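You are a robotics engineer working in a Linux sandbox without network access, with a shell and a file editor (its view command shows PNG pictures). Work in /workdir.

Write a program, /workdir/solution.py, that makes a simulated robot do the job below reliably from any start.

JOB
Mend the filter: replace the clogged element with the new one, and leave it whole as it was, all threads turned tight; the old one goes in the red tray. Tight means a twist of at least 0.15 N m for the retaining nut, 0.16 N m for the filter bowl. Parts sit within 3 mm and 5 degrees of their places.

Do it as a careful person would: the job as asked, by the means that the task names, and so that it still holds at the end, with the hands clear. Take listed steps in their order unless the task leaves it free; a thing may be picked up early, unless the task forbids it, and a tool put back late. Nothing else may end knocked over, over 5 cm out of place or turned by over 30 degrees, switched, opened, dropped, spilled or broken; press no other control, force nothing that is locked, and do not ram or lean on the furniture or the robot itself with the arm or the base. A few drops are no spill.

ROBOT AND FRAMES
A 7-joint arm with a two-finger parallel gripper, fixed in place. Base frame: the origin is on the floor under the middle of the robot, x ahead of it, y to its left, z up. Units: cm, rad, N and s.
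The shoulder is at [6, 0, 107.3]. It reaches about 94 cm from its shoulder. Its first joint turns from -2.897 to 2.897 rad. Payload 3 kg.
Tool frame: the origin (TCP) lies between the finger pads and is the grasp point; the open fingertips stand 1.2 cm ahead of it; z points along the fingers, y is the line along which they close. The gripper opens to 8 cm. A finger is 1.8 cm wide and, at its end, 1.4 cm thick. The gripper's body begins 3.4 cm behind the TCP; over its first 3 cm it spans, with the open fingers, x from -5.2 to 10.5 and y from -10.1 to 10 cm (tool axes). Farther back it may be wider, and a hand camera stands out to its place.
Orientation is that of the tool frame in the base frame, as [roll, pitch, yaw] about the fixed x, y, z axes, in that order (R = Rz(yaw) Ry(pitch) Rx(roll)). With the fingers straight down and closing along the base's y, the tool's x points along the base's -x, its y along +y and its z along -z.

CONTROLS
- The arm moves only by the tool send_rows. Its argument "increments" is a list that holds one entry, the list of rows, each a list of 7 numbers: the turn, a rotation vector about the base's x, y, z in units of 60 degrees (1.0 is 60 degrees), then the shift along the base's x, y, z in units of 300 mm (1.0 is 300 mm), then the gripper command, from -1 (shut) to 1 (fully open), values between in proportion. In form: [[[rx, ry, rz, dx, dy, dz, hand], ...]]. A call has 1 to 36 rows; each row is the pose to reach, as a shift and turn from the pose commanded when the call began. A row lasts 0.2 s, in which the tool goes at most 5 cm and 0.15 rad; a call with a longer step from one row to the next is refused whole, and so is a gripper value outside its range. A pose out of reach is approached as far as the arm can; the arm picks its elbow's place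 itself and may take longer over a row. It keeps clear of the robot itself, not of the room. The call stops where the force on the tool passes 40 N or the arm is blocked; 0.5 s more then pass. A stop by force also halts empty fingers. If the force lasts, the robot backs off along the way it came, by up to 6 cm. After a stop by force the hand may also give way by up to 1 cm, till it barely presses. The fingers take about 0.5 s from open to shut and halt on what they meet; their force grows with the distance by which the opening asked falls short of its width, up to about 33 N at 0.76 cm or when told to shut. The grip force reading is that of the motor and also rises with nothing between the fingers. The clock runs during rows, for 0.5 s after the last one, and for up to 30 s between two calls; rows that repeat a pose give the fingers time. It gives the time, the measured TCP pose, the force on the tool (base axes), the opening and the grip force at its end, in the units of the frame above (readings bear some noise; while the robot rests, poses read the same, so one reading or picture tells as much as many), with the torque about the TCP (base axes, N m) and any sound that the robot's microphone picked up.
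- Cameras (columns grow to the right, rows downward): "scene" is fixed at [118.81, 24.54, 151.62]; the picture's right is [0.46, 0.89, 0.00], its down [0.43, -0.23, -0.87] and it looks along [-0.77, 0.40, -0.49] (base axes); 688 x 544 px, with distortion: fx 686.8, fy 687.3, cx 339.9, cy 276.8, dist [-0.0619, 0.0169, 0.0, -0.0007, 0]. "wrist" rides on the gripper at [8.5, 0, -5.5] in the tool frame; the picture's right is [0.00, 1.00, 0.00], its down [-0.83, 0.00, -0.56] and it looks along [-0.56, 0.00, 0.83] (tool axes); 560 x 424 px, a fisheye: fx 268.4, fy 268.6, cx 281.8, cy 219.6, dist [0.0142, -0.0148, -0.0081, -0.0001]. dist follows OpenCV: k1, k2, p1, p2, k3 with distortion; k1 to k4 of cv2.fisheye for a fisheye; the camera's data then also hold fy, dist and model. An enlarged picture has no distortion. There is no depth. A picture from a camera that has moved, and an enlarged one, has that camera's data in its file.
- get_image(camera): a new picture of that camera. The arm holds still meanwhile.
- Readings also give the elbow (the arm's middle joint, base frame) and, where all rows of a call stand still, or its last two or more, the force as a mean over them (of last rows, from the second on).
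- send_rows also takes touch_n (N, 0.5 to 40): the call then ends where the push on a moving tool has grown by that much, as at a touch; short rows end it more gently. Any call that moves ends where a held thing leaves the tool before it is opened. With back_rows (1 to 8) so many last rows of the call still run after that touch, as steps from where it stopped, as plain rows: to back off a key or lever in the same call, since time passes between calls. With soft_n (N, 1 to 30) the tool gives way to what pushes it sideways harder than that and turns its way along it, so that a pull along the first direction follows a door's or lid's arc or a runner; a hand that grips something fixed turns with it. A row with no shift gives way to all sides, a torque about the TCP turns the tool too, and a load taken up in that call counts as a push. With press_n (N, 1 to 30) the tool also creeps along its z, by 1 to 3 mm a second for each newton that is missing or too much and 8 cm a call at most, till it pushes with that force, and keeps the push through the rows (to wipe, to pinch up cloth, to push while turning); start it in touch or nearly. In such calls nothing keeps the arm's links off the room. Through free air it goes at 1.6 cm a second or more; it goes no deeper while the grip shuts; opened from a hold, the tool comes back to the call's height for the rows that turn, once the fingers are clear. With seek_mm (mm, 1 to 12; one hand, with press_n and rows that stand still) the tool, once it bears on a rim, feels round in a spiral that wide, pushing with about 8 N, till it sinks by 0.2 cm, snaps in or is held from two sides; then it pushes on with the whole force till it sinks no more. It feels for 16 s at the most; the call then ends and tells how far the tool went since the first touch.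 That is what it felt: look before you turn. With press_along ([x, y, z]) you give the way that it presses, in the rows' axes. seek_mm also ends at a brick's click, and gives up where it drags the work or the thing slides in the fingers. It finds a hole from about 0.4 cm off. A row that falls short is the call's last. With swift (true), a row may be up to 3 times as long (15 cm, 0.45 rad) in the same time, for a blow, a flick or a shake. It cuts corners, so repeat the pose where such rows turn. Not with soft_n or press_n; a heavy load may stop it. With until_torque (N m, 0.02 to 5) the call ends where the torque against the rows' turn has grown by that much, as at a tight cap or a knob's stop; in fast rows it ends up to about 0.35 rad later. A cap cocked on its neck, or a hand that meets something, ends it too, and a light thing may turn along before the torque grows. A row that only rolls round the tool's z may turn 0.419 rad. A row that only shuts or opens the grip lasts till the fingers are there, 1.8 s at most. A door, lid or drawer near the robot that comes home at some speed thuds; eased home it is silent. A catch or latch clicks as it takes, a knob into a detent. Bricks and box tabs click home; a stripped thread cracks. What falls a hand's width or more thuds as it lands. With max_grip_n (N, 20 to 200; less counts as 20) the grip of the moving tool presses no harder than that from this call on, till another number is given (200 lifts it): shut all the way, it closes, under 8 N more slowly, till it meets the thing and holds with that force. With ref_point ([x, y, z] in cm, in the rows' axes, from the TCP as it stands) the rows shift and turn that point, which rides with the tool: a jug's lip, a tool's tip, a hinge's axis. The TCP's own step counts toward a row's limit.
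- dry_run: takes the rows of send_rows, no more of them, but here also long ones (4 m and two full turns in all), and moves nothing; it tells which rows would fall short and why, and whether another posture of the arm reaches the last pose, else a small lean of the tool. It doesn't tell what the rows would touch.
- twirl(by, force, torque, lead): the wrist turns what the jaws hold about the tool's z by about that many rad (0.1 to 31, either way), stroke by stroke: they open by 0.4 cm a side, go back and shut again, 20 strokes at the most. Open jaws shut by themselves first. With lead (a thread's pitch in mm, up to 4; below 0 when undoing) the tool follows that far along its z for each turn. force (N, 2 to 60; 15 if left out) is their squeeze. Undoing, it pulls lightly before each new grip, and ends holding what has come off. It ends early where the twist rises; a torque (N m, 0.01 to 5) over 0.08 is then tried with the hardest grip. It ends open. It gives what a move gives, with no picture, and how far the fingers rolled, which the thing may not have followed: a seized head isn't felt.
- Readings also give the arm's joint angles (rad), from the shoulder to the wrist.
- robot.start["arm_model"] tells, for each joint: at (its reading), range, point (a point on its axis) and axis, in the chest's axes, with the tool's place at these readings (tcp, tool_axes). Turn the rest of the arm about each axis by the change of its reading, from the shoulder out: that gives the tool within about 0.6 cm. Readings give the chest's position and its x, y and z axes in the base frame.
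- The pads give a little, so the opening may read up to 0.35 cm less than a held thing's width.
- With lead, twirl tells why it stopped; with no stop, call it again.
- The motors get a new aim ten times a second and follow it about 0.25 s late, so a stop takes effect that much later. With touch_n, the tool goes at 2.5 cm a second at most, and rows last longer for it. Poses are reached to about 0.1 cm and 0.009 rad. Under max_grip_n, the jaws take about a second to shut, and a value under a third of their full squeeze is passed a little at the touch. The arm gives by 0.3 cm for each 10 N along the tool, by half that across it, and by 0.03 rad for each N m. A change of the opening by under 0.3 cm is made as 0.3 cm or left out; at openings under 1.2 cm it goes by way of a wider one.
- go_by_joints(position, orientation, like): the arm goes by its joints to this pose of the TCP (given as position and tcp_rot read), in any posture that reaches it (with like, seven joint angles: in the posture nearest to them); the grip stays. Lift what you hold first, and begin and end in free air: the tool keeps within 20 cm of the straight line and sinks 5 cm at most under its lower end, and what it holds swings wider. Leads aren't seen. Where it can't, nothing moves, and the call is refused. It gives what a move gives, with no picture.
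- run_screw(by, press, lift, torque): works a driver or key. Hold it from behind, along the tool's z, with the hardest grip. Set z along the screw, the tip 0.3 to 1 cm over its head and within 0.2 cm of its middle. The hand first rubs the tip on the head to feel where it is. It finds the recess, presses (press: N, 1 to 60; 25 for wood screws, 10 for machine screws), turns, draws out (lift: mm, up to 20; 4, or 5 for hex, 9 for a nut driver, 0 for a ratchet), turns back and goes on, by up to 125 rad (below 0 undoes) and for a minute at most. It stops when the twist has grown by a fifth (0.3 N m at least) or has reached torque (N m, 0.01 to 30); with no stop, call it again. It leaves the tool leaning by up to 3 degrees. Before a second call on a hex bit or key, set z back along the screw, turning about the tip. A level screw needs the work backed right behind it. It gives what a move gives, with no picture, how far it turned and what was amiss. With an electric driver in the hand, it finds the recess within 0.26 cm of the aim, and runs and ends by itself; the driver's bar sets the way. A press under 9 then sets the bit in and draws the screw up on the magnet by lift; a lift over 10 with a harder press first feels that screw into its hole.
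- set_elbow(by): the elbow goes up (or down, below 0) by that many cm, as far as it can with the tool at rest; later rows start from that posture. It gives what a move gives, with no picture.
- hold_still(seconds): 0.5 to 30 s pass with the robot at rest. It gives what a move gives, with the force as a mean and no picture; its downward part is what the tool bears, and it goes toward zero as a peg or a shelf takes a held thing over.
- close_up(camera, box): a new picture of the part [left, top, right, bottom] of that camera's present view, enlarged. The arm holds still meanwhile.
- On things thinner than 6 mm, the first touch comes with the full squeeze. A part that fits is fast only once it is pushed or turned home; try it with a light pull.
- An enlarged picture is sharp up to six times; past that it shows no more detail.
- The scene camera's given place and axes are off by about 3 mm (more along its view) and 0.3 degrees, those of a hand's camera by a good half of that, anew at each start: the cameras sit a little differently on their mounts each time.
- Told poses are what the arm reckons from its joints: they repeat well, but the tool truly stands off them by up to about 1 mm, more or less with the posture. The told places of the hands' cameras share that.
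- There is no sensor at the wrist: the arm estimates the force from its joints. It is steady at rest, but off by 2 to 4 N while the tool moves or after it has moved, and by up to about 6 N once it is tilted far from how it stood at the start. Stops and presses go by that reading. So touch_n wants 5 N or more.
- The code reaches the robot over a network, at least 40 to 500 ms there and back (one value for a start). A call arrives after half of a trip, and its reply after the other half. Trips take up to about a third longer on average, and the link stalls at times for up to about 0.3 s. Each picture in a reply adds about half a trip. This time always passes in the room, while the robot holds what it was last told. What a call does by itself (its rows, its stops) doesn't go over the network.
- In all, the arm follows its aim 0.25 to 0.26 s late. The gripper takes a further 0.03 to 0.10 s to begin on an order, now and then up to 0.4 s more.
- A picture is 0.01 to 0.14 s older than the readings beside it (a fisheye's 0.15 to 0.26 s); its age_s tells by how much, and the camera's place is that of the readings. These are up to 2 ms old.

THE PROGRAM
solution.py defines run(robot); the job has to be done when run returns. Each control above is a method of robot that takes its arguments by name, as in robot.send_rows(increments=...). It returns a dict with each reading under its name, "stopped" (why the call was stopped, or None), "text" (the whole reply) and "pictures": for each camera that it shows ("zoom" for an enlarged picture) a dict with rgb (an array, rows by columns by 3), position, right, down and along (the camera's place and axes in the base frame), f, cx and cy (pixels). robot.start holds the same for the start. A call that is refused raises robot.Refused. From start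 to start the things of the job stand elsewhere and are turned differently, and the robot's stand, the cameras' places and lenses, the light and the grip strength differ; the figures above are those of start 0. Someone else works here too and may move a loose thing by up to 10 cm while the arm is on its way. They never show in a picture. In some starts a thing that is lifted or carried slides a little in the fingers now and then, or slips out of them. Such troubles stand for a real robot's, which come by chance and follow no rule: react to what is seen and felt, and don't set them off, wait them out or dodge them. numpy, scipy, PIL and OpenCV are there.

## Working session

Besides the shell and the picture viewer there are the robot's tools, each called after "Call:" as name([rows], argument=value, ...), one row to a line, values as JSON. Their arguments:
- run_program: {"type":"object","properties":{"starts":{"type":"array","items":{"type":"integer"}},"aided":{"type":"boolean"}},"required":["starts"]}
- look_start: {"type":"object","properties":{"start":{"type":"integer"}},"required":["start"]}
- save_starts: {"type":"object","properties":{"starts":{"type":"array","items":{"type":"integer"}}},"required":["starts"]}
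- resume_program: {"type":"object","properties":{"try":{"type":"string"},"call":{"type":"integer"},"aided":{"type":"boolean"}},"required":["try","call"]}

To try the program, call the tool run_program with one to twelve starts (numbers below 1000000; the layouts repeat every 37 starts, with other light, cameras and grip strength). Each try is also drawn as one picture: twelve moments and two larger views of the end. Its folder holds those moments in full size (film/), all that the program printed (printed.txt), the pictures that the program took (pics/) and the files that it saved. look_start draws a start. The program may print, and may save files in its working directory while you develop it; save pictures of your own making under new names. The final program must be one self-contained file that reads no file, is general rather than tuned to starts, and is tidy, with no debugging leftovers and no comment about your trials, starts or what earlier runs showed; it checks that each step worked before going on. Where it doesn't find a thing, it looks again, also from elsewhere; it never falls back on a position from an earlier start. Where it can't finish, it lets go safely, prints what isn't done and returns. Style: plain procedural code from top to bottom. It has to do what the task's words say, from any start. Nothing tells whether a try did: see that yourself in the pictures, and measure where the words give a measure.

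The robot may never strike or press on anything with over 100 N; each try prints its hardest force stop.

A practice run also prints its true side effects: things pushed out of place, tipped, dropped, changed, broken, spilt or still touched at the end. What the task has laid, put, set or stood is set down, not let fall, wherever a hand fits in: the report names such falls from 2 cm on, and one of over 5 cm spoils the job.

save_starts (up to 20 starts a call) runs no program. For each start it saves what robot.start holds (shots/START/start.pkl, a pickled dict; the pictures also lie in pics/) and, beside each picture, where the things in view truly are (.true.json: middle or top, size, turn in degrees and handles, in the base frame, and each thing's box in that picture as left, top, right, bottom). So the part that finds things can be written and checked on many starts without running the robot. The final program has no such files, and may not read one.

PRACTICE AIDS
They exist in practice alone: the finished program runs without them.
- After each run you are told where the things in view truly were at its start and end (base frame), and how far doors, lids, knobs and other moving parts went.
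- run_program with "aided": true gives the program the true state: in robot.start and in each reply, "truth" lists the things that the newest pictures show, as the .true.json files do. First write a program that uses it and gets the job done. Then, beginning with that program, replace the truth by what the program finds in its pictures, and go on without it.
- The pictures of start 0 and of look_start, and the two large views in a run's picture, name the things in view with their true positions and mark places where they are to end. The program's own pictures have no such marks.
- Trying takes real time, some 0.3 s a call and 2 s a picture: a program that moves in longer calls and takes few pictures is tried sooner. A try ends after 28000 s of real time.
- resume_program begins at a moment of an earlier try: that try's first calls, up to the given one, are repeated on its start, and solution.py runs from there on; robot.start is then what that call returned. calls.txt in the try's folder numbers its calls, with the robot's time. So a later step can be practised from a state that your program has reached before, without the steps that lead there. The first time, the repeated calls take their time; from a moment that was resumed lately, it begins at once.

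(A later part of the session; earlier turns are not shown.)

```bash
def fit_tight(name):
    """Puts the nut or the bowl back and tightens it; if it jams or doesn't catch, takes it off and begins anew."""
    for _ in range(3):
        put_on(name)
        if screw_down(name):
            return
        if on_filter(name):
            take_off(name)
    raise Trouble(f"the {name} doesn't screw down")


def survey():
    views = find_filter()
    find_board(views)
    find("tray", where["head"][0], views)
    find("new element", where["head"][0], views)
    map_bench(views)


def withdraw():
    """Puts down what the hand still holds, and leaves the hand open and clear of everything."""
    try:
        if now["held"]:
            put_aside()
    except Slipped:
        now["held"] = None
    except Trouble:
        lower(np.r_[now["aim"][0][:2], BENCH])
        let_go()
    set_opening(8)
    place = drawn_in(now["aim"][0], 62, 104)
    travel(now["aim"][0] + 0 * UP, now["aim"][1])
    move(place, pointing_down(place, -0.8))


def run(robot):
    now.update(robot=robot, reply=robot.start, opening=8.0, held=None, mount=np.zeros(6),
               taken=np.zeros((0, 3)), clutter=np.zeros((0, 3)))
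    now["aim"] = tool_pose()
    where.clear()
    steps = [("find the filter, the tray and the new element", survey),
             ("take the bowl off", take_off, "bowl"),
             ("take the nut off", take_off, "nut"),
             ("put the old element in the tray", discard_old_element),
             ("put the new element on", put_on, "new element"),
             ("screw the nut tight", fit_tight, "nut"),
             ("screw the bowl tight", fit_tight, "bowl")]
    try:
        while steps:
            _, action, *arguments = steps[0]
            action(*arguments)
            steps.pop(0)
        print("The filter is mended: new element in, nut and bowl tight, old element in the tray.")
    except (Trouble, robot.Refused) as trouble:
        print(f"Stopped, as {trouble}. Not done: {'; '.join(step[0] for step in steps)}.")
    try:
        withdraw()
    except (Trouble, Slipped, robot.Refused) as trouble:
        print(f"The hand isn't clear, as {trouble}.")
EOF
cat > dev.py <<'EOF'


# ======== development hooks
import time as _time, pickle as _pickle
_LOG = open('log.txt', 'w')
def _f(x):
    if isinstance(x, np.ndarray):
        if x.shape == (3, 3): return 'ax' + str(x[:, 2].round(2).tolist())
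        return str(x.round(2).tolist()) if x.size < 8 else 'arr'
    if isinstance(x, (float, np.floating)): return '%.2f' % x
    if isinstance(x, (tuple, list)): return '(' + ' '.join(_f(v) for v in x[:6]) + ')'
    if isinstance(x, dict): return '.'
    return getattr(x, '__name__', None) or str(x)
_depth = [0]; _truth = {}; _n = [0]
def _log(*a):
    _LOG.write('%6.1f %s%s\n' % (now['reply']['time_s'] if 'reply' in now else 0, ' ' * _depth[0], ' '.join(_f(v) for v in a))); _LOG.flush()
_NAMES = {'bowl': 'filter bowl', 'nut': 'retaining nut', 'old element': 'clogged element', 'new element': 'new element', 'tray': 'red tray'}
def _t(name):
    t = _truth.get(_NAMES.get(name))
    return 'true %s tilt %s' % (t.get('centre') or t.get('top'), t.get('tilt')) if t else ''
def _wrap(name, enter=False, after=None):
    g = globals()[name]
    def w(*a, **k):
        if enter: _log('>', name, *a); _depth[0] += 1
        try: r = g(*a, **k)
        except BaseException as e:
            if enter: _depth[0] -= 1
            _log('!', name, repr(e)); raise
        if enter: _depth[0] -= 1
        if after: after(r, *a, **k)
        return r
    globals()[name] = w
def _call(r, control, **k):
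    p = now['reply']
    extra = [l for l in p['text'].split('\n') if any(s in l for s in ('out of reach', 'sound', 'heard', 'rolled', 'strokes', 'stops so far', 'crack', 'thud', 'click'))]
    if control != 'send_rows' or r or extra or _VERBOSE:
        _log('  *', control, p['position'], 'op', p['opening'], 'F', p['force'], 'T', p['ft_torque'][2], 'q3 %.1f q7 %.1f el %.0f' % (p['joint angles'][2], p['joint angles'][6], p['elbow'][2]), r[:60], *extra)
_VERBOSE = False
_last = [0]
_wrap('call', after=_call)
_wrap('best_fit', after=lambda r, *a, **k: _last.__setitem__(0, r[0]))
_wrap('track', after=lambda r, name, *a: _log('track', name, r, _last[0], where[name], _t(name)))
_wrap('height_on_filter', after=lambda r, name, *a: _log('height', name, r, _last[0], _t(name)))
_wrap('spot_part', after=lambda r, name, *a: _log('spot', name, r, _t(name)))
_wrap('spot_tray', after=lambda r, *a: _log('spot tray', r, _t('tray')))
def _mh(r, view):
    name = now['held'][0]; hp = held_pose(*tool_pose())
    _log('held', name, now['held'][1:], 'score', fine_match(seeing(name, [view]), THINGS[name], *hp), hp, _t(name))
_wrap('measure_held', after=_mh)
_wrap('lower', after=lambda r, t: _log('lower gap', r))
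_wrap('best_grip', after=lambda r, *a: _log('grip', r[0], r[1], 'roll', r[0] is not None and wrist_roll(r[0], r[1])))
_wrap('reach_round', True, after=lambda r, *a: _log('reach', r, tool_pose()[0]))
_wrap('take_hold', after=lambda r, *a: _log('hold', r, now['reply']['opening'], now['reply']['finger_force']))
_wrap('find_filter', after=lambda r: _log('filter', where['head'][0], 'mount', now['mount'] * [1, 1, 1, 1e3, 1e3, 1e3], _t('bowl')))
_wrap('find_board', after=lambda r, v: _log('board', where.get('board')))
for _k in ('take_off', 'discard_old_element', 'put_on', 'screw_down', 'put_aside', 'after_slip', 'find', 'seat', 'withdraw', 'face'):
    _wrap(_k, True)
class _Spy:
    def __init__(s, robot): s._r = robot
    def __getattr__(s, k):
        v = getattr(s._r, k)
        if not callable(v) or k == 'Refused': return v
        def f(**kw):
            _n[0] += 1
            r = v(**kw)
            if k == 'get_image':
                _truth.clear(); _truth.update({t['name']: t for t in r.get('truth', [])})
                _SHOTS.append(dict(n=_n[0], reply={q: w for q, w in now['reply'].items() if q not in ('pictures', 'text', 'truth', 'arm_model')}, where=dict(where), held=now['held'], mount=now['mount'].copy(), truth=dict(_truth), camera=kw['camera']))
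            return r
        return f
_SHOTS = []
_run = run
def run(robot):
    try: _run(_Spy(robot))
    finally:
        _log('cpu', _time.process_time())
        _pickle.dump(dict(shots=_SHOTS, taken=now['taken'], clutter=now['clutter']), open('shots.pkl', 'wb'))
EOF
cat > build.sh <<'EOF'
#!/bin/sh
cd /workdir; cat p1_see.py p2_arm.py p3_find.py p4_job.py > prog.py
if [ "$1" = final ]; then cp prog.py solution.py; else cat prog.py dev.py $2 > solution.py; fi
python3 -m py_compile solution.py; wc -l prog.py
EOF
chmod +x build.sh; ./build.sh
cat > /tmp/m.py <<'EOF'
import sys,warnings,time; sys.path.insert(0,'/workdir'); warnings.simplefilter('ignore')
from mont import mont; from data import *; import prog as M; from prog import *; from dbg import *
r=[]
for i in range(37):
    d,t=shot(i); c=np.array([*t['filter bowl']['centre'][:2],74]); g=likely_filters(as_view(d['pictures']['scene']))
    r.append([k for k,p in enumerate(g) if np.linalg.norm(p-c)<2.5][:1])
print(r)
o=[]
for i,V,t,_ in sets():
    now.update(held=None,mount=np.zeros(6),taken=np.zeros((0,3)),clutter=np.zeros((0,3)),reply={'joint angles':[0]*7}); where.clear()
    V=[as_view(v) for v in V]
    for v in V: v['fingers']=[(fingers(8),*tool_of(v))]; v['held']=[]
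    c=np.array([*t['filter bowl']['centre'][:2],74]); t0=time.time()
    s,p,R=best_fit(seeing('head',V[:4]),FILTER,grid(c+[1,.5,0],4,.5),yaws(24,np.pi),.4,[1,1,0,0,0,.1])
    where.update({n:(p+THINGS[n]['seat']*UP,LEVEL) for n in('bowl','nut','old element')})
    p,R=refine(seeing('head',V),THINGS['head'],p,R,[1,1,.03,0,0,.1],.5,mount=now['mount'])
    where['head']=(p,R if R[:,1]@(p-SHOULDER)>0 else R@turned(UP*np.pi)); V=[remounted(v,now['mount']) for v in V[:4]]
    find_board(V); ts,*where['tray']=spot_tray(V,p,32); es,*where['new element']=spot_part('new element',V,p,32)
    e=where['new element']; sp=grid(p,32,.5,76.6); sp=sp[(np.linalg.norm(sp-e[0],axis=1)>5)&(np.linalg.norm(sp-p,axis=1)>6)]
    fs=best_fit(seeing('new element',V),THINGS['new element'],sp,[LEVEL],.35,[1,1,.15,.02,.02,0])[0]
    map_bench(V)
    b=free_spot('bowl',[]); where['bowl']=(b,LEVEL); n=free_spot('nut',[]); where['nut']=(n,LEVEL); del where['old element']
    t1=time.time(); g=best_grip('new element',p+5.8*UP,0,[])
    print(i,'F %.2f %.2f'%(s,np.linalg.norm(p-c)),'board' in where,'T %.2f E %.2f false %.2f'%(ts,es,fs),(e[0]-t['new element']['centre']).round(2),'park',((b-p)@where['head'][1])[:2].round(),((n-p)@where['head'][1])[:2].round(),'lean',g[0] is not None and (np.degrees(np.arccos(-g[1][2,2])).round(), wrist_roll(g[0],g[1]).round(1)),'%.1fs %.1fs'%(t1-t0,time.time()-t1))
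    im=ortho(V[1],p,74,42,.2)[...,::-1].copy(); P=lambda q:(int((q[0]-p[0]+42)/.2),int((42-q[1]+p[1])/.2))
    for q in now['taken']: im[min(P(q)[1],420),min(P(q)[0],420)]=(255,255,255)
    for q in now['clutter']: cv2.circle(im,P(q),1,(255,0,0),-1)
    cv2.circle(im,P(b),14,(0,255,0),2); cv2.circle(im,P(n),8,(0,255,0),2)
    if g[0] is not None:
        for q in g[0]+PALM['points']@g[1].T: cv2.circle(im,P(q),1,(0,255,255),-1)
    o.append(im)
mont(o[:8],'v/a.png',4)
EOF
python3 /tmp/m.py
```

```text
1052 prog.py
[[0], [0], [0], [0], [0], [0], [0], [0], [0], [0], [0], [0], [0], [0], [0], [0], [0], [0], [0], [0], [3], [0], [0], [0], [0], [0], [0], [0], [0], [0], [0], [0], [0], [0], [0], [0], [0]]
0 F 0.70 0.05 True T 0.78 E 0.75 false 0.38 [-0.    0.09 -0.08] park [14. -6.] [-15.   2.] lean (np.float64(25.0), np.float64(-3.0)) 5.5s 0.1sTraceback (most recent call last):
  File "/tmp/m.py", line 25, in <module>
    im=ortho(V[1],p,74,42,.2)[...,::-1].copy(); P=lambda q:(int((q[0]-p[0]+42)/.2),int((42-q[1]+p[1])/.2))
       ^^^^^
NameError: name 'ortho' is not defined
```

View /workdir/v/a.png

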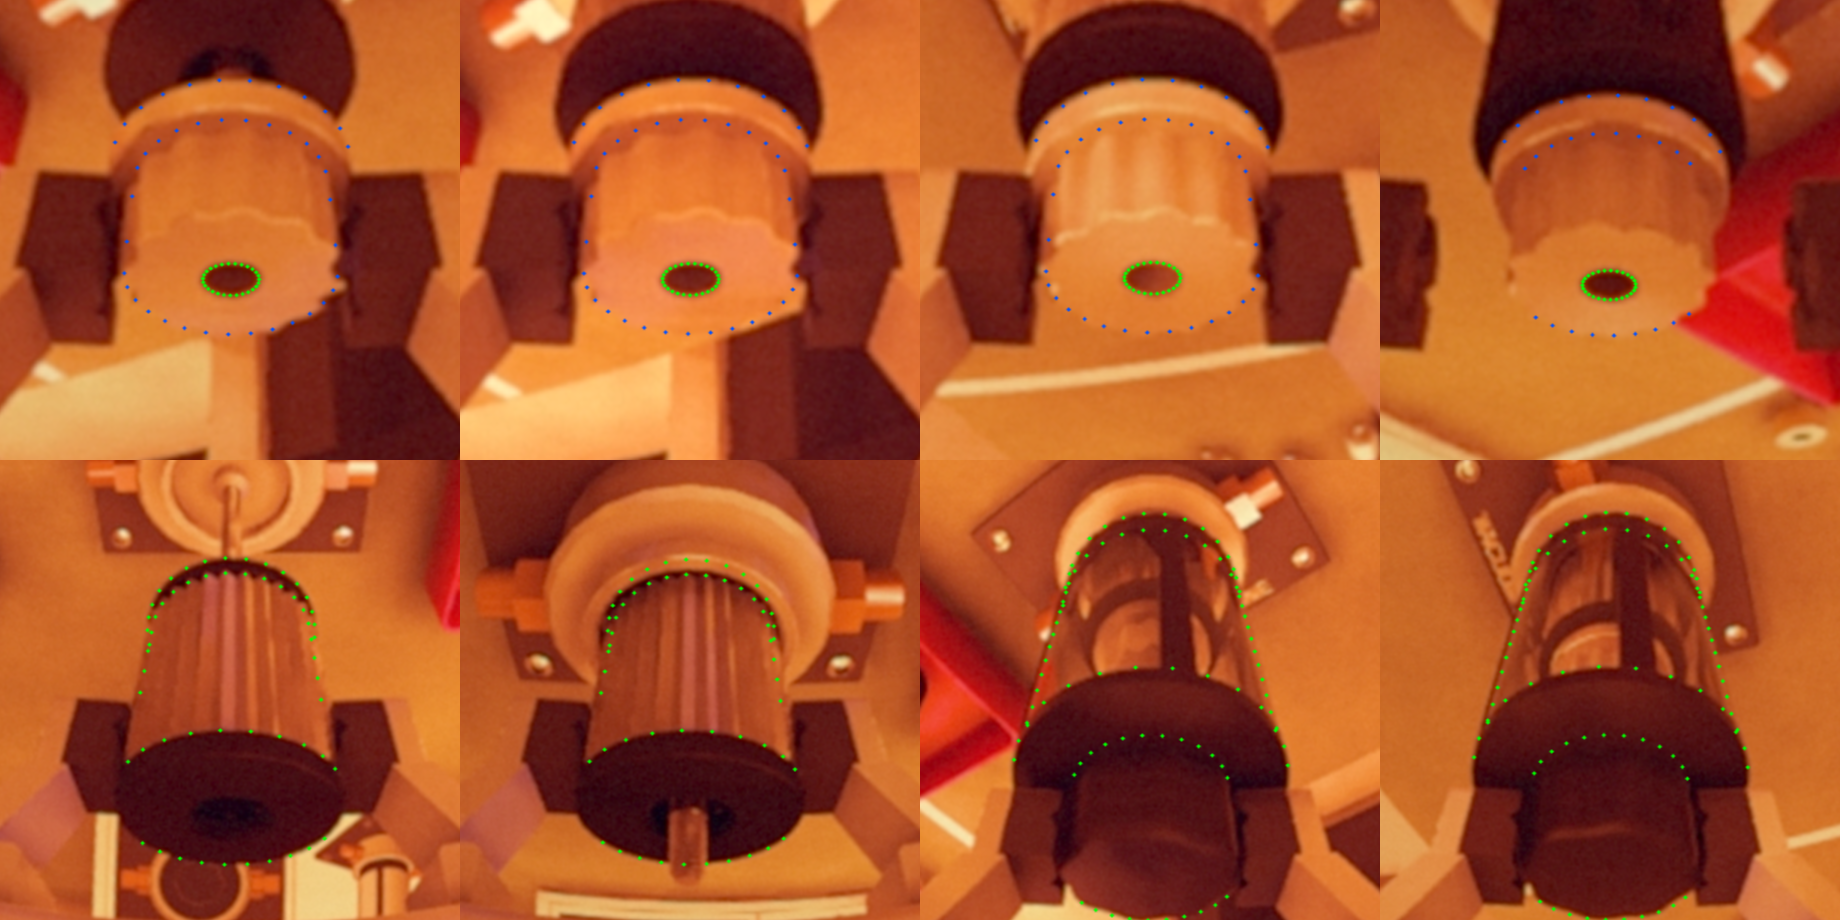

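```bash
cd /workdir && cat p1_see.py
```

```text
"""Replaces the element of a bench filter: bowl off, nut off, old element out, new one in, nut and bowl on, tight."""
import cv2
import numpy as np
from scipy import ndimage, spatial
from scipy.spatial.transform import Rotation

BENCH = 74.0
SHOULDER = np.array([6.0, 0.0, 107.3])
UP = np.array([0.0, 0.0, 1.0])
LEVEL = np.eye(3)


# ---------------------------------------------------------------- shapes

def unit(v):
    return v / np.maximum(np.linalg.norm(v, axis=-1, keepdims=True), 1e-9)


def turned(vector):
    return Rotation.from_rotvec(vector).as_matrix()


def drum(radius, low, high, tone=0.0):
    """A cylinder about z. Its tone is its contrast with what lies round it: below 0 dark, above 0 pale."""
    return dict(middle=np.array([0, 0, (low + high) / 2]), half=np.array([0, 0, (high - low) / 2]),
                radius=radius, tone=tone)


def block(xs, ys, zs, tone=0.0):
    spans = np.array([xs, ys, zs], float)
    return dict(middle=spans.mean(axis=1), half=np.ptp(spans, axis=1) / 2, radius=0.0, tone=tone)


def edge_samples(piece, spacing):
    """Samples along a piece's edges: point, direction, the normals of the two faces that meet there, tone."""
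    if piece["radius"]:
        angles = np.linspace(0, 2 * np.pi, int(8 / spacing) * 2 + 1, endpoint=False)
        corners = piece["radius"] / np.cos(angles[1] / 2) * np.c_[np.cos(angles), np.sin(angles), 0 * angles]
    else:
        corners = np.array([[-1, -1, 0], [1, -1, 0], [1, 1, 0], [-1, 1, 0]]) * piece["half"]
    sides = np.roll(corners, -1, axis=0) - corners
    normals = unit(np.cross(sides, UP))
    rise = piece["half"][2] * UP
    rows = []
    for i, (corner, side) in enumerate(zip(corners + piece["middle"], sides)):
        count = max(1, round(np.linalg.norm(side) / spacing))
        for share in (np.arange(count) + 0.5) / count:
            rows += [[*(corner + share * side + end * rise), *unit(side), *normals[i], *(end * UP)] for end in (-1, 1)]
        count = round(2 * rise[2] / spacing)
        for share in (np.arange(count) + 0.5) / max(count, 1):
            rows.append([*(corner + (2 * share - 1) * rise), *UP, *normals[i], *normals[i - 1]])
    return np.c_[rows, np.full(len(rows), piece["tone"])]


def shape(*pieces, origin=0.0, spacing=0.6, layer="tone", **facts):
    """A rigid thing, its origin so high over its foot, with fine edge samples to fit and rough ones to search."""
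    pieces = [dict(piece, middle=piece["middle"] - origin * UP) for piece in pieces]
    fine, rough = (np.vstack([edge_samples(piece, step) for piece in pieces]) for step in (spacing, 2.2 * spacing))
    return dict(facts, pieces=pieces, origin=origin, layer=layer, points=fine[:, :3],
                fine=fine[fine[:, 12] != 0], rough=rough[rough[:, 12] != 0])


def distance(points, pieces, place, turn):
    """Signed distance of base-frame points from the pieces of a thing at that pose."""
    local = (points - place) @ turn
    nearest = np.full(local.shape[:-1], np.inf)
    for piece in pieces:
        x, y, z = np.moveaxis(abs(local - piece["middle"]) - piece["half"], -1, 0)
        flat = np.hypot(np.maximum(x, 0), np.maximum(y, 0)) + np.minimum(np.maximum(x, y), 0) - piece["radius"]
        nearest = np.minimum(nearest, np.hypot(np.maximum(flat, 0), np.maximum(z, 0)) + np.minimum(np.maximum(flat, z), 0))
    return nearest


def fingers(opening):
    half = opening / 2
    return [block((-0.9, 0.9), sorted((side * half, side * (half + thick))), zs)
            for side in (-1, 1) for thick, zs in ((1.5, (-1.2, 1.2)), (2.8, (-3.4, -1.2)))]


PALM = shape(block((-5.2, 3.5), (-10.1, 10.1), (-11, -3.4)), block((3.5, 10.5), (-3.5, 3.5), (-9, -3.4)),
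             drum(6.5, -30, -11), spacing=2)
PLATE = block((-6, 6), (-5, 5), (0, 0.6), -0.25)
FILTER = shape(PLATE, drum(3.57, 3.0, 3.1, 0.25), drum(2.89, 3.2, 12.05, -0.25), drum(1.65, 12.05, 14.2, -0.25))
BOARD_LEAN = turned([-0.49, 0, 0])

# Of a part: width is where the fingers take it; grip and side_grip are how far from its middle along its axis they
# take it standing and lying; rests are the (tilt, height of its middle) in which it can lie on the bench; seat is
# the height of its middle over the bench when fitted; thread is how much higher it sits before it is screwed down.
THINGS = {
    "head": shape(PLATE, drum(3.57, 0.6, 3.2), block((-5.8, 5.8), (-0.9, 0.9), (0.6, 2.8)), drum(0.3, 3.2, 9.6)),
    "tray": shape(block((-5.5, 5.5), (-5.5, 5.5), (0, 3.5), 0.25), layer="pink"),
    "board": shape(block((-21, 21), (0, 0.3), (0, 30), 0.15), *[block((-21, 21), (0, 0.3), (z, z)) for z in range(2, 30, 2)],
                   spacing=1.2),
    "bowl": shape(drum(2.87, 0, 1.3, -0.25), drum(2.8, 1.3, 8.4, -0.1), drum(2.89, 8.4, 8.85, -0.35),
                  drum(1.63, 8.85, 11, -0.2), origin=5.5, width=3.3, grip=5.0, side_grip=5.0,
                  rests=[(0, 5.5), (np.pi / 2, 2.88)], seat=8.7, thread=0.55, pitch=2),
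    "nut": shape(drum(1.58, 0, 0.35, 0.15), drum(1.25, 0.35, 1.8, 0.1), drum(0.33, 1.8, 1.8, -0.2), origin=0.9,
                 width=2.5, grip=1.0, side_grip=0.5, rests=[(0, 0.9), (np.pi, 0.9), (1.78, 1.42)],
                 seat=9.3, thread=0.7, pitch=1),
    "old element": shape(drum(1.98, 0, 5.2, -0.4), origin=2.6, width=3.95, grip=1.7, side_grip=0.0,
                         rests=[(0, 2.6), (np.pi / 2, 1.98)], seat=5.8, thread=0.0),
    "new element": shape(drum(1.98, 0, 0.4, -0.25), drum(1.85, 0.4, 4.8, -0.08), drum(1.98, 4.8, 5.2, -0.45), origin=2.6,
                         width=3.95, grip=1.7, side_grip=1.4, rests=[(0, 2.6), (np.pi / 2, 1.98)], seat=5.8, thread=0.0),
}


# ---------------------------------------------------------------- pictures

def as_view(picture):
    view = dict(picture, position=np.array(picture["position"], float), hiders=[],
                axes=np.array([picture["right"], picture["down"], picture["along"]], float).T)
    red, green, blue = cv2.split(cv2.GaussianBlur(picture["rgb"].astype(np.float32), (0, 0), 0.6))
    view["tone"] = 0.3 * red + green + blue + 5
    view["pink"] = np.maximum(red - 2 * green + blue, 40) + 40
    return view


def remounted(view, error):
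    """The view with its camera shifted and turned by an error given in the camera's own axes."""
    return dict(view, position=view["position"] + view["axes"] @ error[:3], axes=view["axes"] @ turned(error[3:]))


def project(view, points):
    """Pixels of base-frame points, and whether the picture holds them."""
    x, y, z = ((points - view["position"]) @ view["axes"]).T
    if view.get("model") == "fisheye":
        off = np.maximum(np.hypot(x, y), 1e-9)
        angle = np.arctan2(off, z)
        scale = angle * np.polyval([*view["dist"][::-1], 1], angle ** 2) / off
        a, b, seen = x * scale, y * scale, (angle < 1.05) & (y < 0.76 * z)
    else:
        k1, k2, p1, p2, k3 = view.get("dist", [0] * 5)
        a, b = x / np.maximum(z, 1), y / np.maximum(z, 1)
        r2 = a * a + b * b
        scale, seen = np.polyval([k3, k2, k1, 1], r2), (z > 1) & (r2 < 1)
        a, b = a * scale + 2 * p1 * a * b + p2 * (r2 + 2 * a * a), b * scale + p1 * (r2 + 2 * b * b) + 2 * p2 * a * b
    u, v = view["f"] * a + view["cx"] - 0.5, view.get("fy", view["f"]) * b + view["cy"] - 0.5
    rows, columns = view["tone"].shape
    return u, v, seen & (u > 1) & (v > 1) & (u < columns - 2) & (v < rows - 2)


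def sample(view, points, layer="tone"):
    """A layer of the picture at base-frame points; NaN where the picture doesn't hold them."""
    u, v, seen = project(view, points.reshape(-1, 3))
    values = np.full(len(u), np.nan)
    values[seen] = ndimage.map_coordinates(view[layer], [v[seen], u[seen]], order=1)
    return values.reshape(points.shape[:-1])


def hidden(view, points, hiders, margin=0.0):
    """Whether any of the (pieces, place, turn) stands between these points and the camera."""
    rays = view["position"] - points
    steps = points[:, None] + np.linspace(0, 0.9, 60)[:, None] ** 1.5 * rays[:, None]
    return np.any([distance(steps, *hider).min(axis=1) < margin for hider in hiders] + [np.zeros(len(points), bool)], axis=0)


def outline(view, edges, places, turn):
    """The edge samples on a thing's outline at each place: which place, point, outward direction and tone."""
    points, along, first, second = (edges[:, k:k + 3] @ turn.T for k in (0, 3, 6, 9))
    to_camera = view["position"] - places
    facing = [to_camera @ normal.T - np.sum(points * normal, axis=1) for normal in (first, second)]
    owner, index = np.nonzero(facing[0] * facing[1] < 0)
    across = unit(np.cross(along[index], to_camera[owner] - points[index]))
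    across *= np.sign(np.sum(across * (first + second)[index], axis=1))[:, None]
    return owner, places[owner] + points[index], across, edges[index, 12]


def open_outline(view, thing, place, turn):
    """The outline samples of a thing at one pose that nothing hides."""
    _, points, across, tone = outline(view, thing["fine"], place[None], turn)
    keep = ~hidden(view, points + 0.05 * across + 0.1 * unit(view["position"] - points), [(thing["pieces"], place, turn)])
    keep &= ~hidden(view, points, view["hiders"], 0.15)
    return points[keep], across[keep], tone[keep]


def agreement(view, points, across, tone, probe, layer):
    """How much of its expected contrast each outline sample shows; NaN outside the picture."""
    inside, outside = sample(view, points - probe * across, layer), sample(view, points + probe * across, layer)
    return np.clip(np.sign(tone) * (inside - outside) / (inside + outside), -abs(tone), abs(tone))


def rough_match(views, thing, places, turn, probe):
    """How well the pictures show the thing's outline at each of many places, up to 1."""
    shown, expected, whole = np.zeros((3, len(places)))
    for view in views:
        owner, points, across, tone = outline(view, thing["rough"], places, turn)
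        contrast = agreement(view, points, across, tone, probe, thing["layer"])
        shown += np.bincount(owner, np.nan_to_num(contrast), len(places))
        expected += np.bincount(owner, np.isfinite(contrast) * abs(tone), len(places))
        whole += np.bincount(owner, abs(tone), len(places))
    return shown / np.maximum(expected, 0.4 * whole + 1e-9)


def fine_match(views, thing, place, turn):
    """How well the pictures show the thing's unhidden outline at exactly this pose, up to 1."""
    shown, expected, count = 0.0, 1e-9, 0
    for view in views:
        points, across, tone = open_outline(view, thing, place, turn)
        probe = np.clip(1.6 * np.linalg.norm(place - view["position"]) / view["f"], 0.13, 0.4)
        contrast = agreement(view, points, across, tone, probe, thing["layer"])
        seen = np.isfinite(contrast)
        shown, expected, count = shown + contrast[seen].sum(), expected + abs(tone[seen]).sum(), count + seen.sum()
    return shown / expected * min(1.0, count / 20)


def edge_offsets(view, thing, place, turn, reach):
    """Outline samples, their outward directions, how far out the picture has each edge, and how clearly."""
    points, across, tone = open_outline(view, thing, place, turn)
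    stride = np.maximum(reach / 8, 0.3 * np.linalg.norm(points - view["position"], axis=1) / view["f"])
    lines = points[:, None] + (stride[:, None] * np.arange(-11, 12))[..., None] * across[:, None]
    profile = np.nan_to_num(sample(view, lines, thing["layer"]))
    drop = (profile[:, :-6] - profile[:, 6:]) / (profile.mean(axis=1) * tone + 1e-9)[:, None] * profile.all(axis=1)[:, None]
    spots = np.arange(-8, 9)
    best = np.argmax(drop * (1 - 0.4 * (spots / 8) ** 2), axis=1)
    peak = drop[np.arange(len(best)), best]
    crest = np.maximum(drop - 0.6 * peak[:, None], 0) * (abs(spots - spots[best][:, None]) <= 4)
    offset = stride * (crest @ spots) / np.maximum(crest.sum(axis=1), 1e-9)
    return points, across, offset, np.clip(peak - 0.2, 0, 1) * np.minimum(abs(tone) / 0.2, 1)


def refine(views, thing, place, turn, give, reach, axes=LEVEL, mount=None):
    """Fits a thing's pose to the pictures' edges. The six numbers of give say how freely it shifts along and turns
    about each of the axes. With mount, the error of the camera's mount is fitted too and added to it."""
    give = np.r_[give, [0.12] * 3, [0.002] * 3] if mount is not None else np.r_[give, [0] * 6]
    moved = np.zeros(12)
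    for width in np.maximum(reach * np.array([1, 1, 0.6, 0.4, 0.25, 0.2]), 0.14):
        rows, offsets, weights = [], [], []
        for view in views:
            view = remounted(view, give[6:] * moved[6:])
            points, across, offset, clarity = edge_offsets(view, thing, place, turn, width)
            rows.append(np.c_[across @ axes, np.cross(points - place, across) @ axes, -across @ view["axes"],
                              -np.cross(points - view["position"], across) @ view["axes"]])
            offsets.append(offset)
            weights.append(clarity)
        rows, offsets, weights = np.vstack(rows) * give, np.concatenate(offsets), np.concatenate(weights)
        step = np.zeros(12)
        for tolerance in np.array([2, 1, 0.5, 0.3, 0.3, 0.3]) * width:
            pull = rows.T * weights / (1 + ((offsets - rows @ step) / tolerance) ** 2) ** 2 / 0.08 ** 2
            step = np.linalg.solve(pull @ rows + np.eye(12), pull @ offsets - moved)
        moved += step
        place, turn = place + axes @ (give * step)[:3], turned(axes @ (give * step)[3:6]) @ turn
    if mount is not None:
        mount += give[6:] * moved[6:]
    return place, turn


def grid(centre, radius, step, z=BENCH):
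    steps = np.arange(-round(radius / step), round(radius / step) + 1) * step
    offsets = np.stack(np.meshgrid(steps, steps), axis=-1).reshape(-1, 2)
    offsets = offsets[np.linalg.norm(offsets, axis=1) <= radius]
    return np.c_[centre[:2] + offsets, np.full(len(offsets), z)]


def yaws(count, span=2 * np.pi):
    return [turned(UP * span * k / count) for k in range(count)]


def search(views, thing, places, turns, probe, count=4):
    """The best few (score, place, turn) of a thing among the given places and turns, set apart from each other."""
    scores = np.array([rough_match(views, thing, places, turn, probe) for turn in turns])
    best, scores, found = scores.argmax(axis=0), scores.max(axis=0), []
    while len(found) < count and np.any(scores > 0):
        k = np.argmax(scores)
        found.append((scores[k], places[k], turns[best[k]]))
        scores[np.linalg.norm(places - places[k], axis=1) < 4 * probe] = 0
    return found


def best_of(fits):
    return max([(0.0, None, None), *fits], key=lambda fit: fit[0])


def best_fit(views, thing, places, turns, probe, give, count=4, axes=LEVEL):
    """Searches, fits the best few, and gives the (score, place, turn) that the pictures bear out best."""
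    fits = [refine(views, thing, place, turn, give, 1.5 * probe, axes)
            for _, place, turn in search(views, thing, places, turns, probe, count)]
    return best_of((fine_match(views, thing, *fit), *fit) for fit in fits)
```

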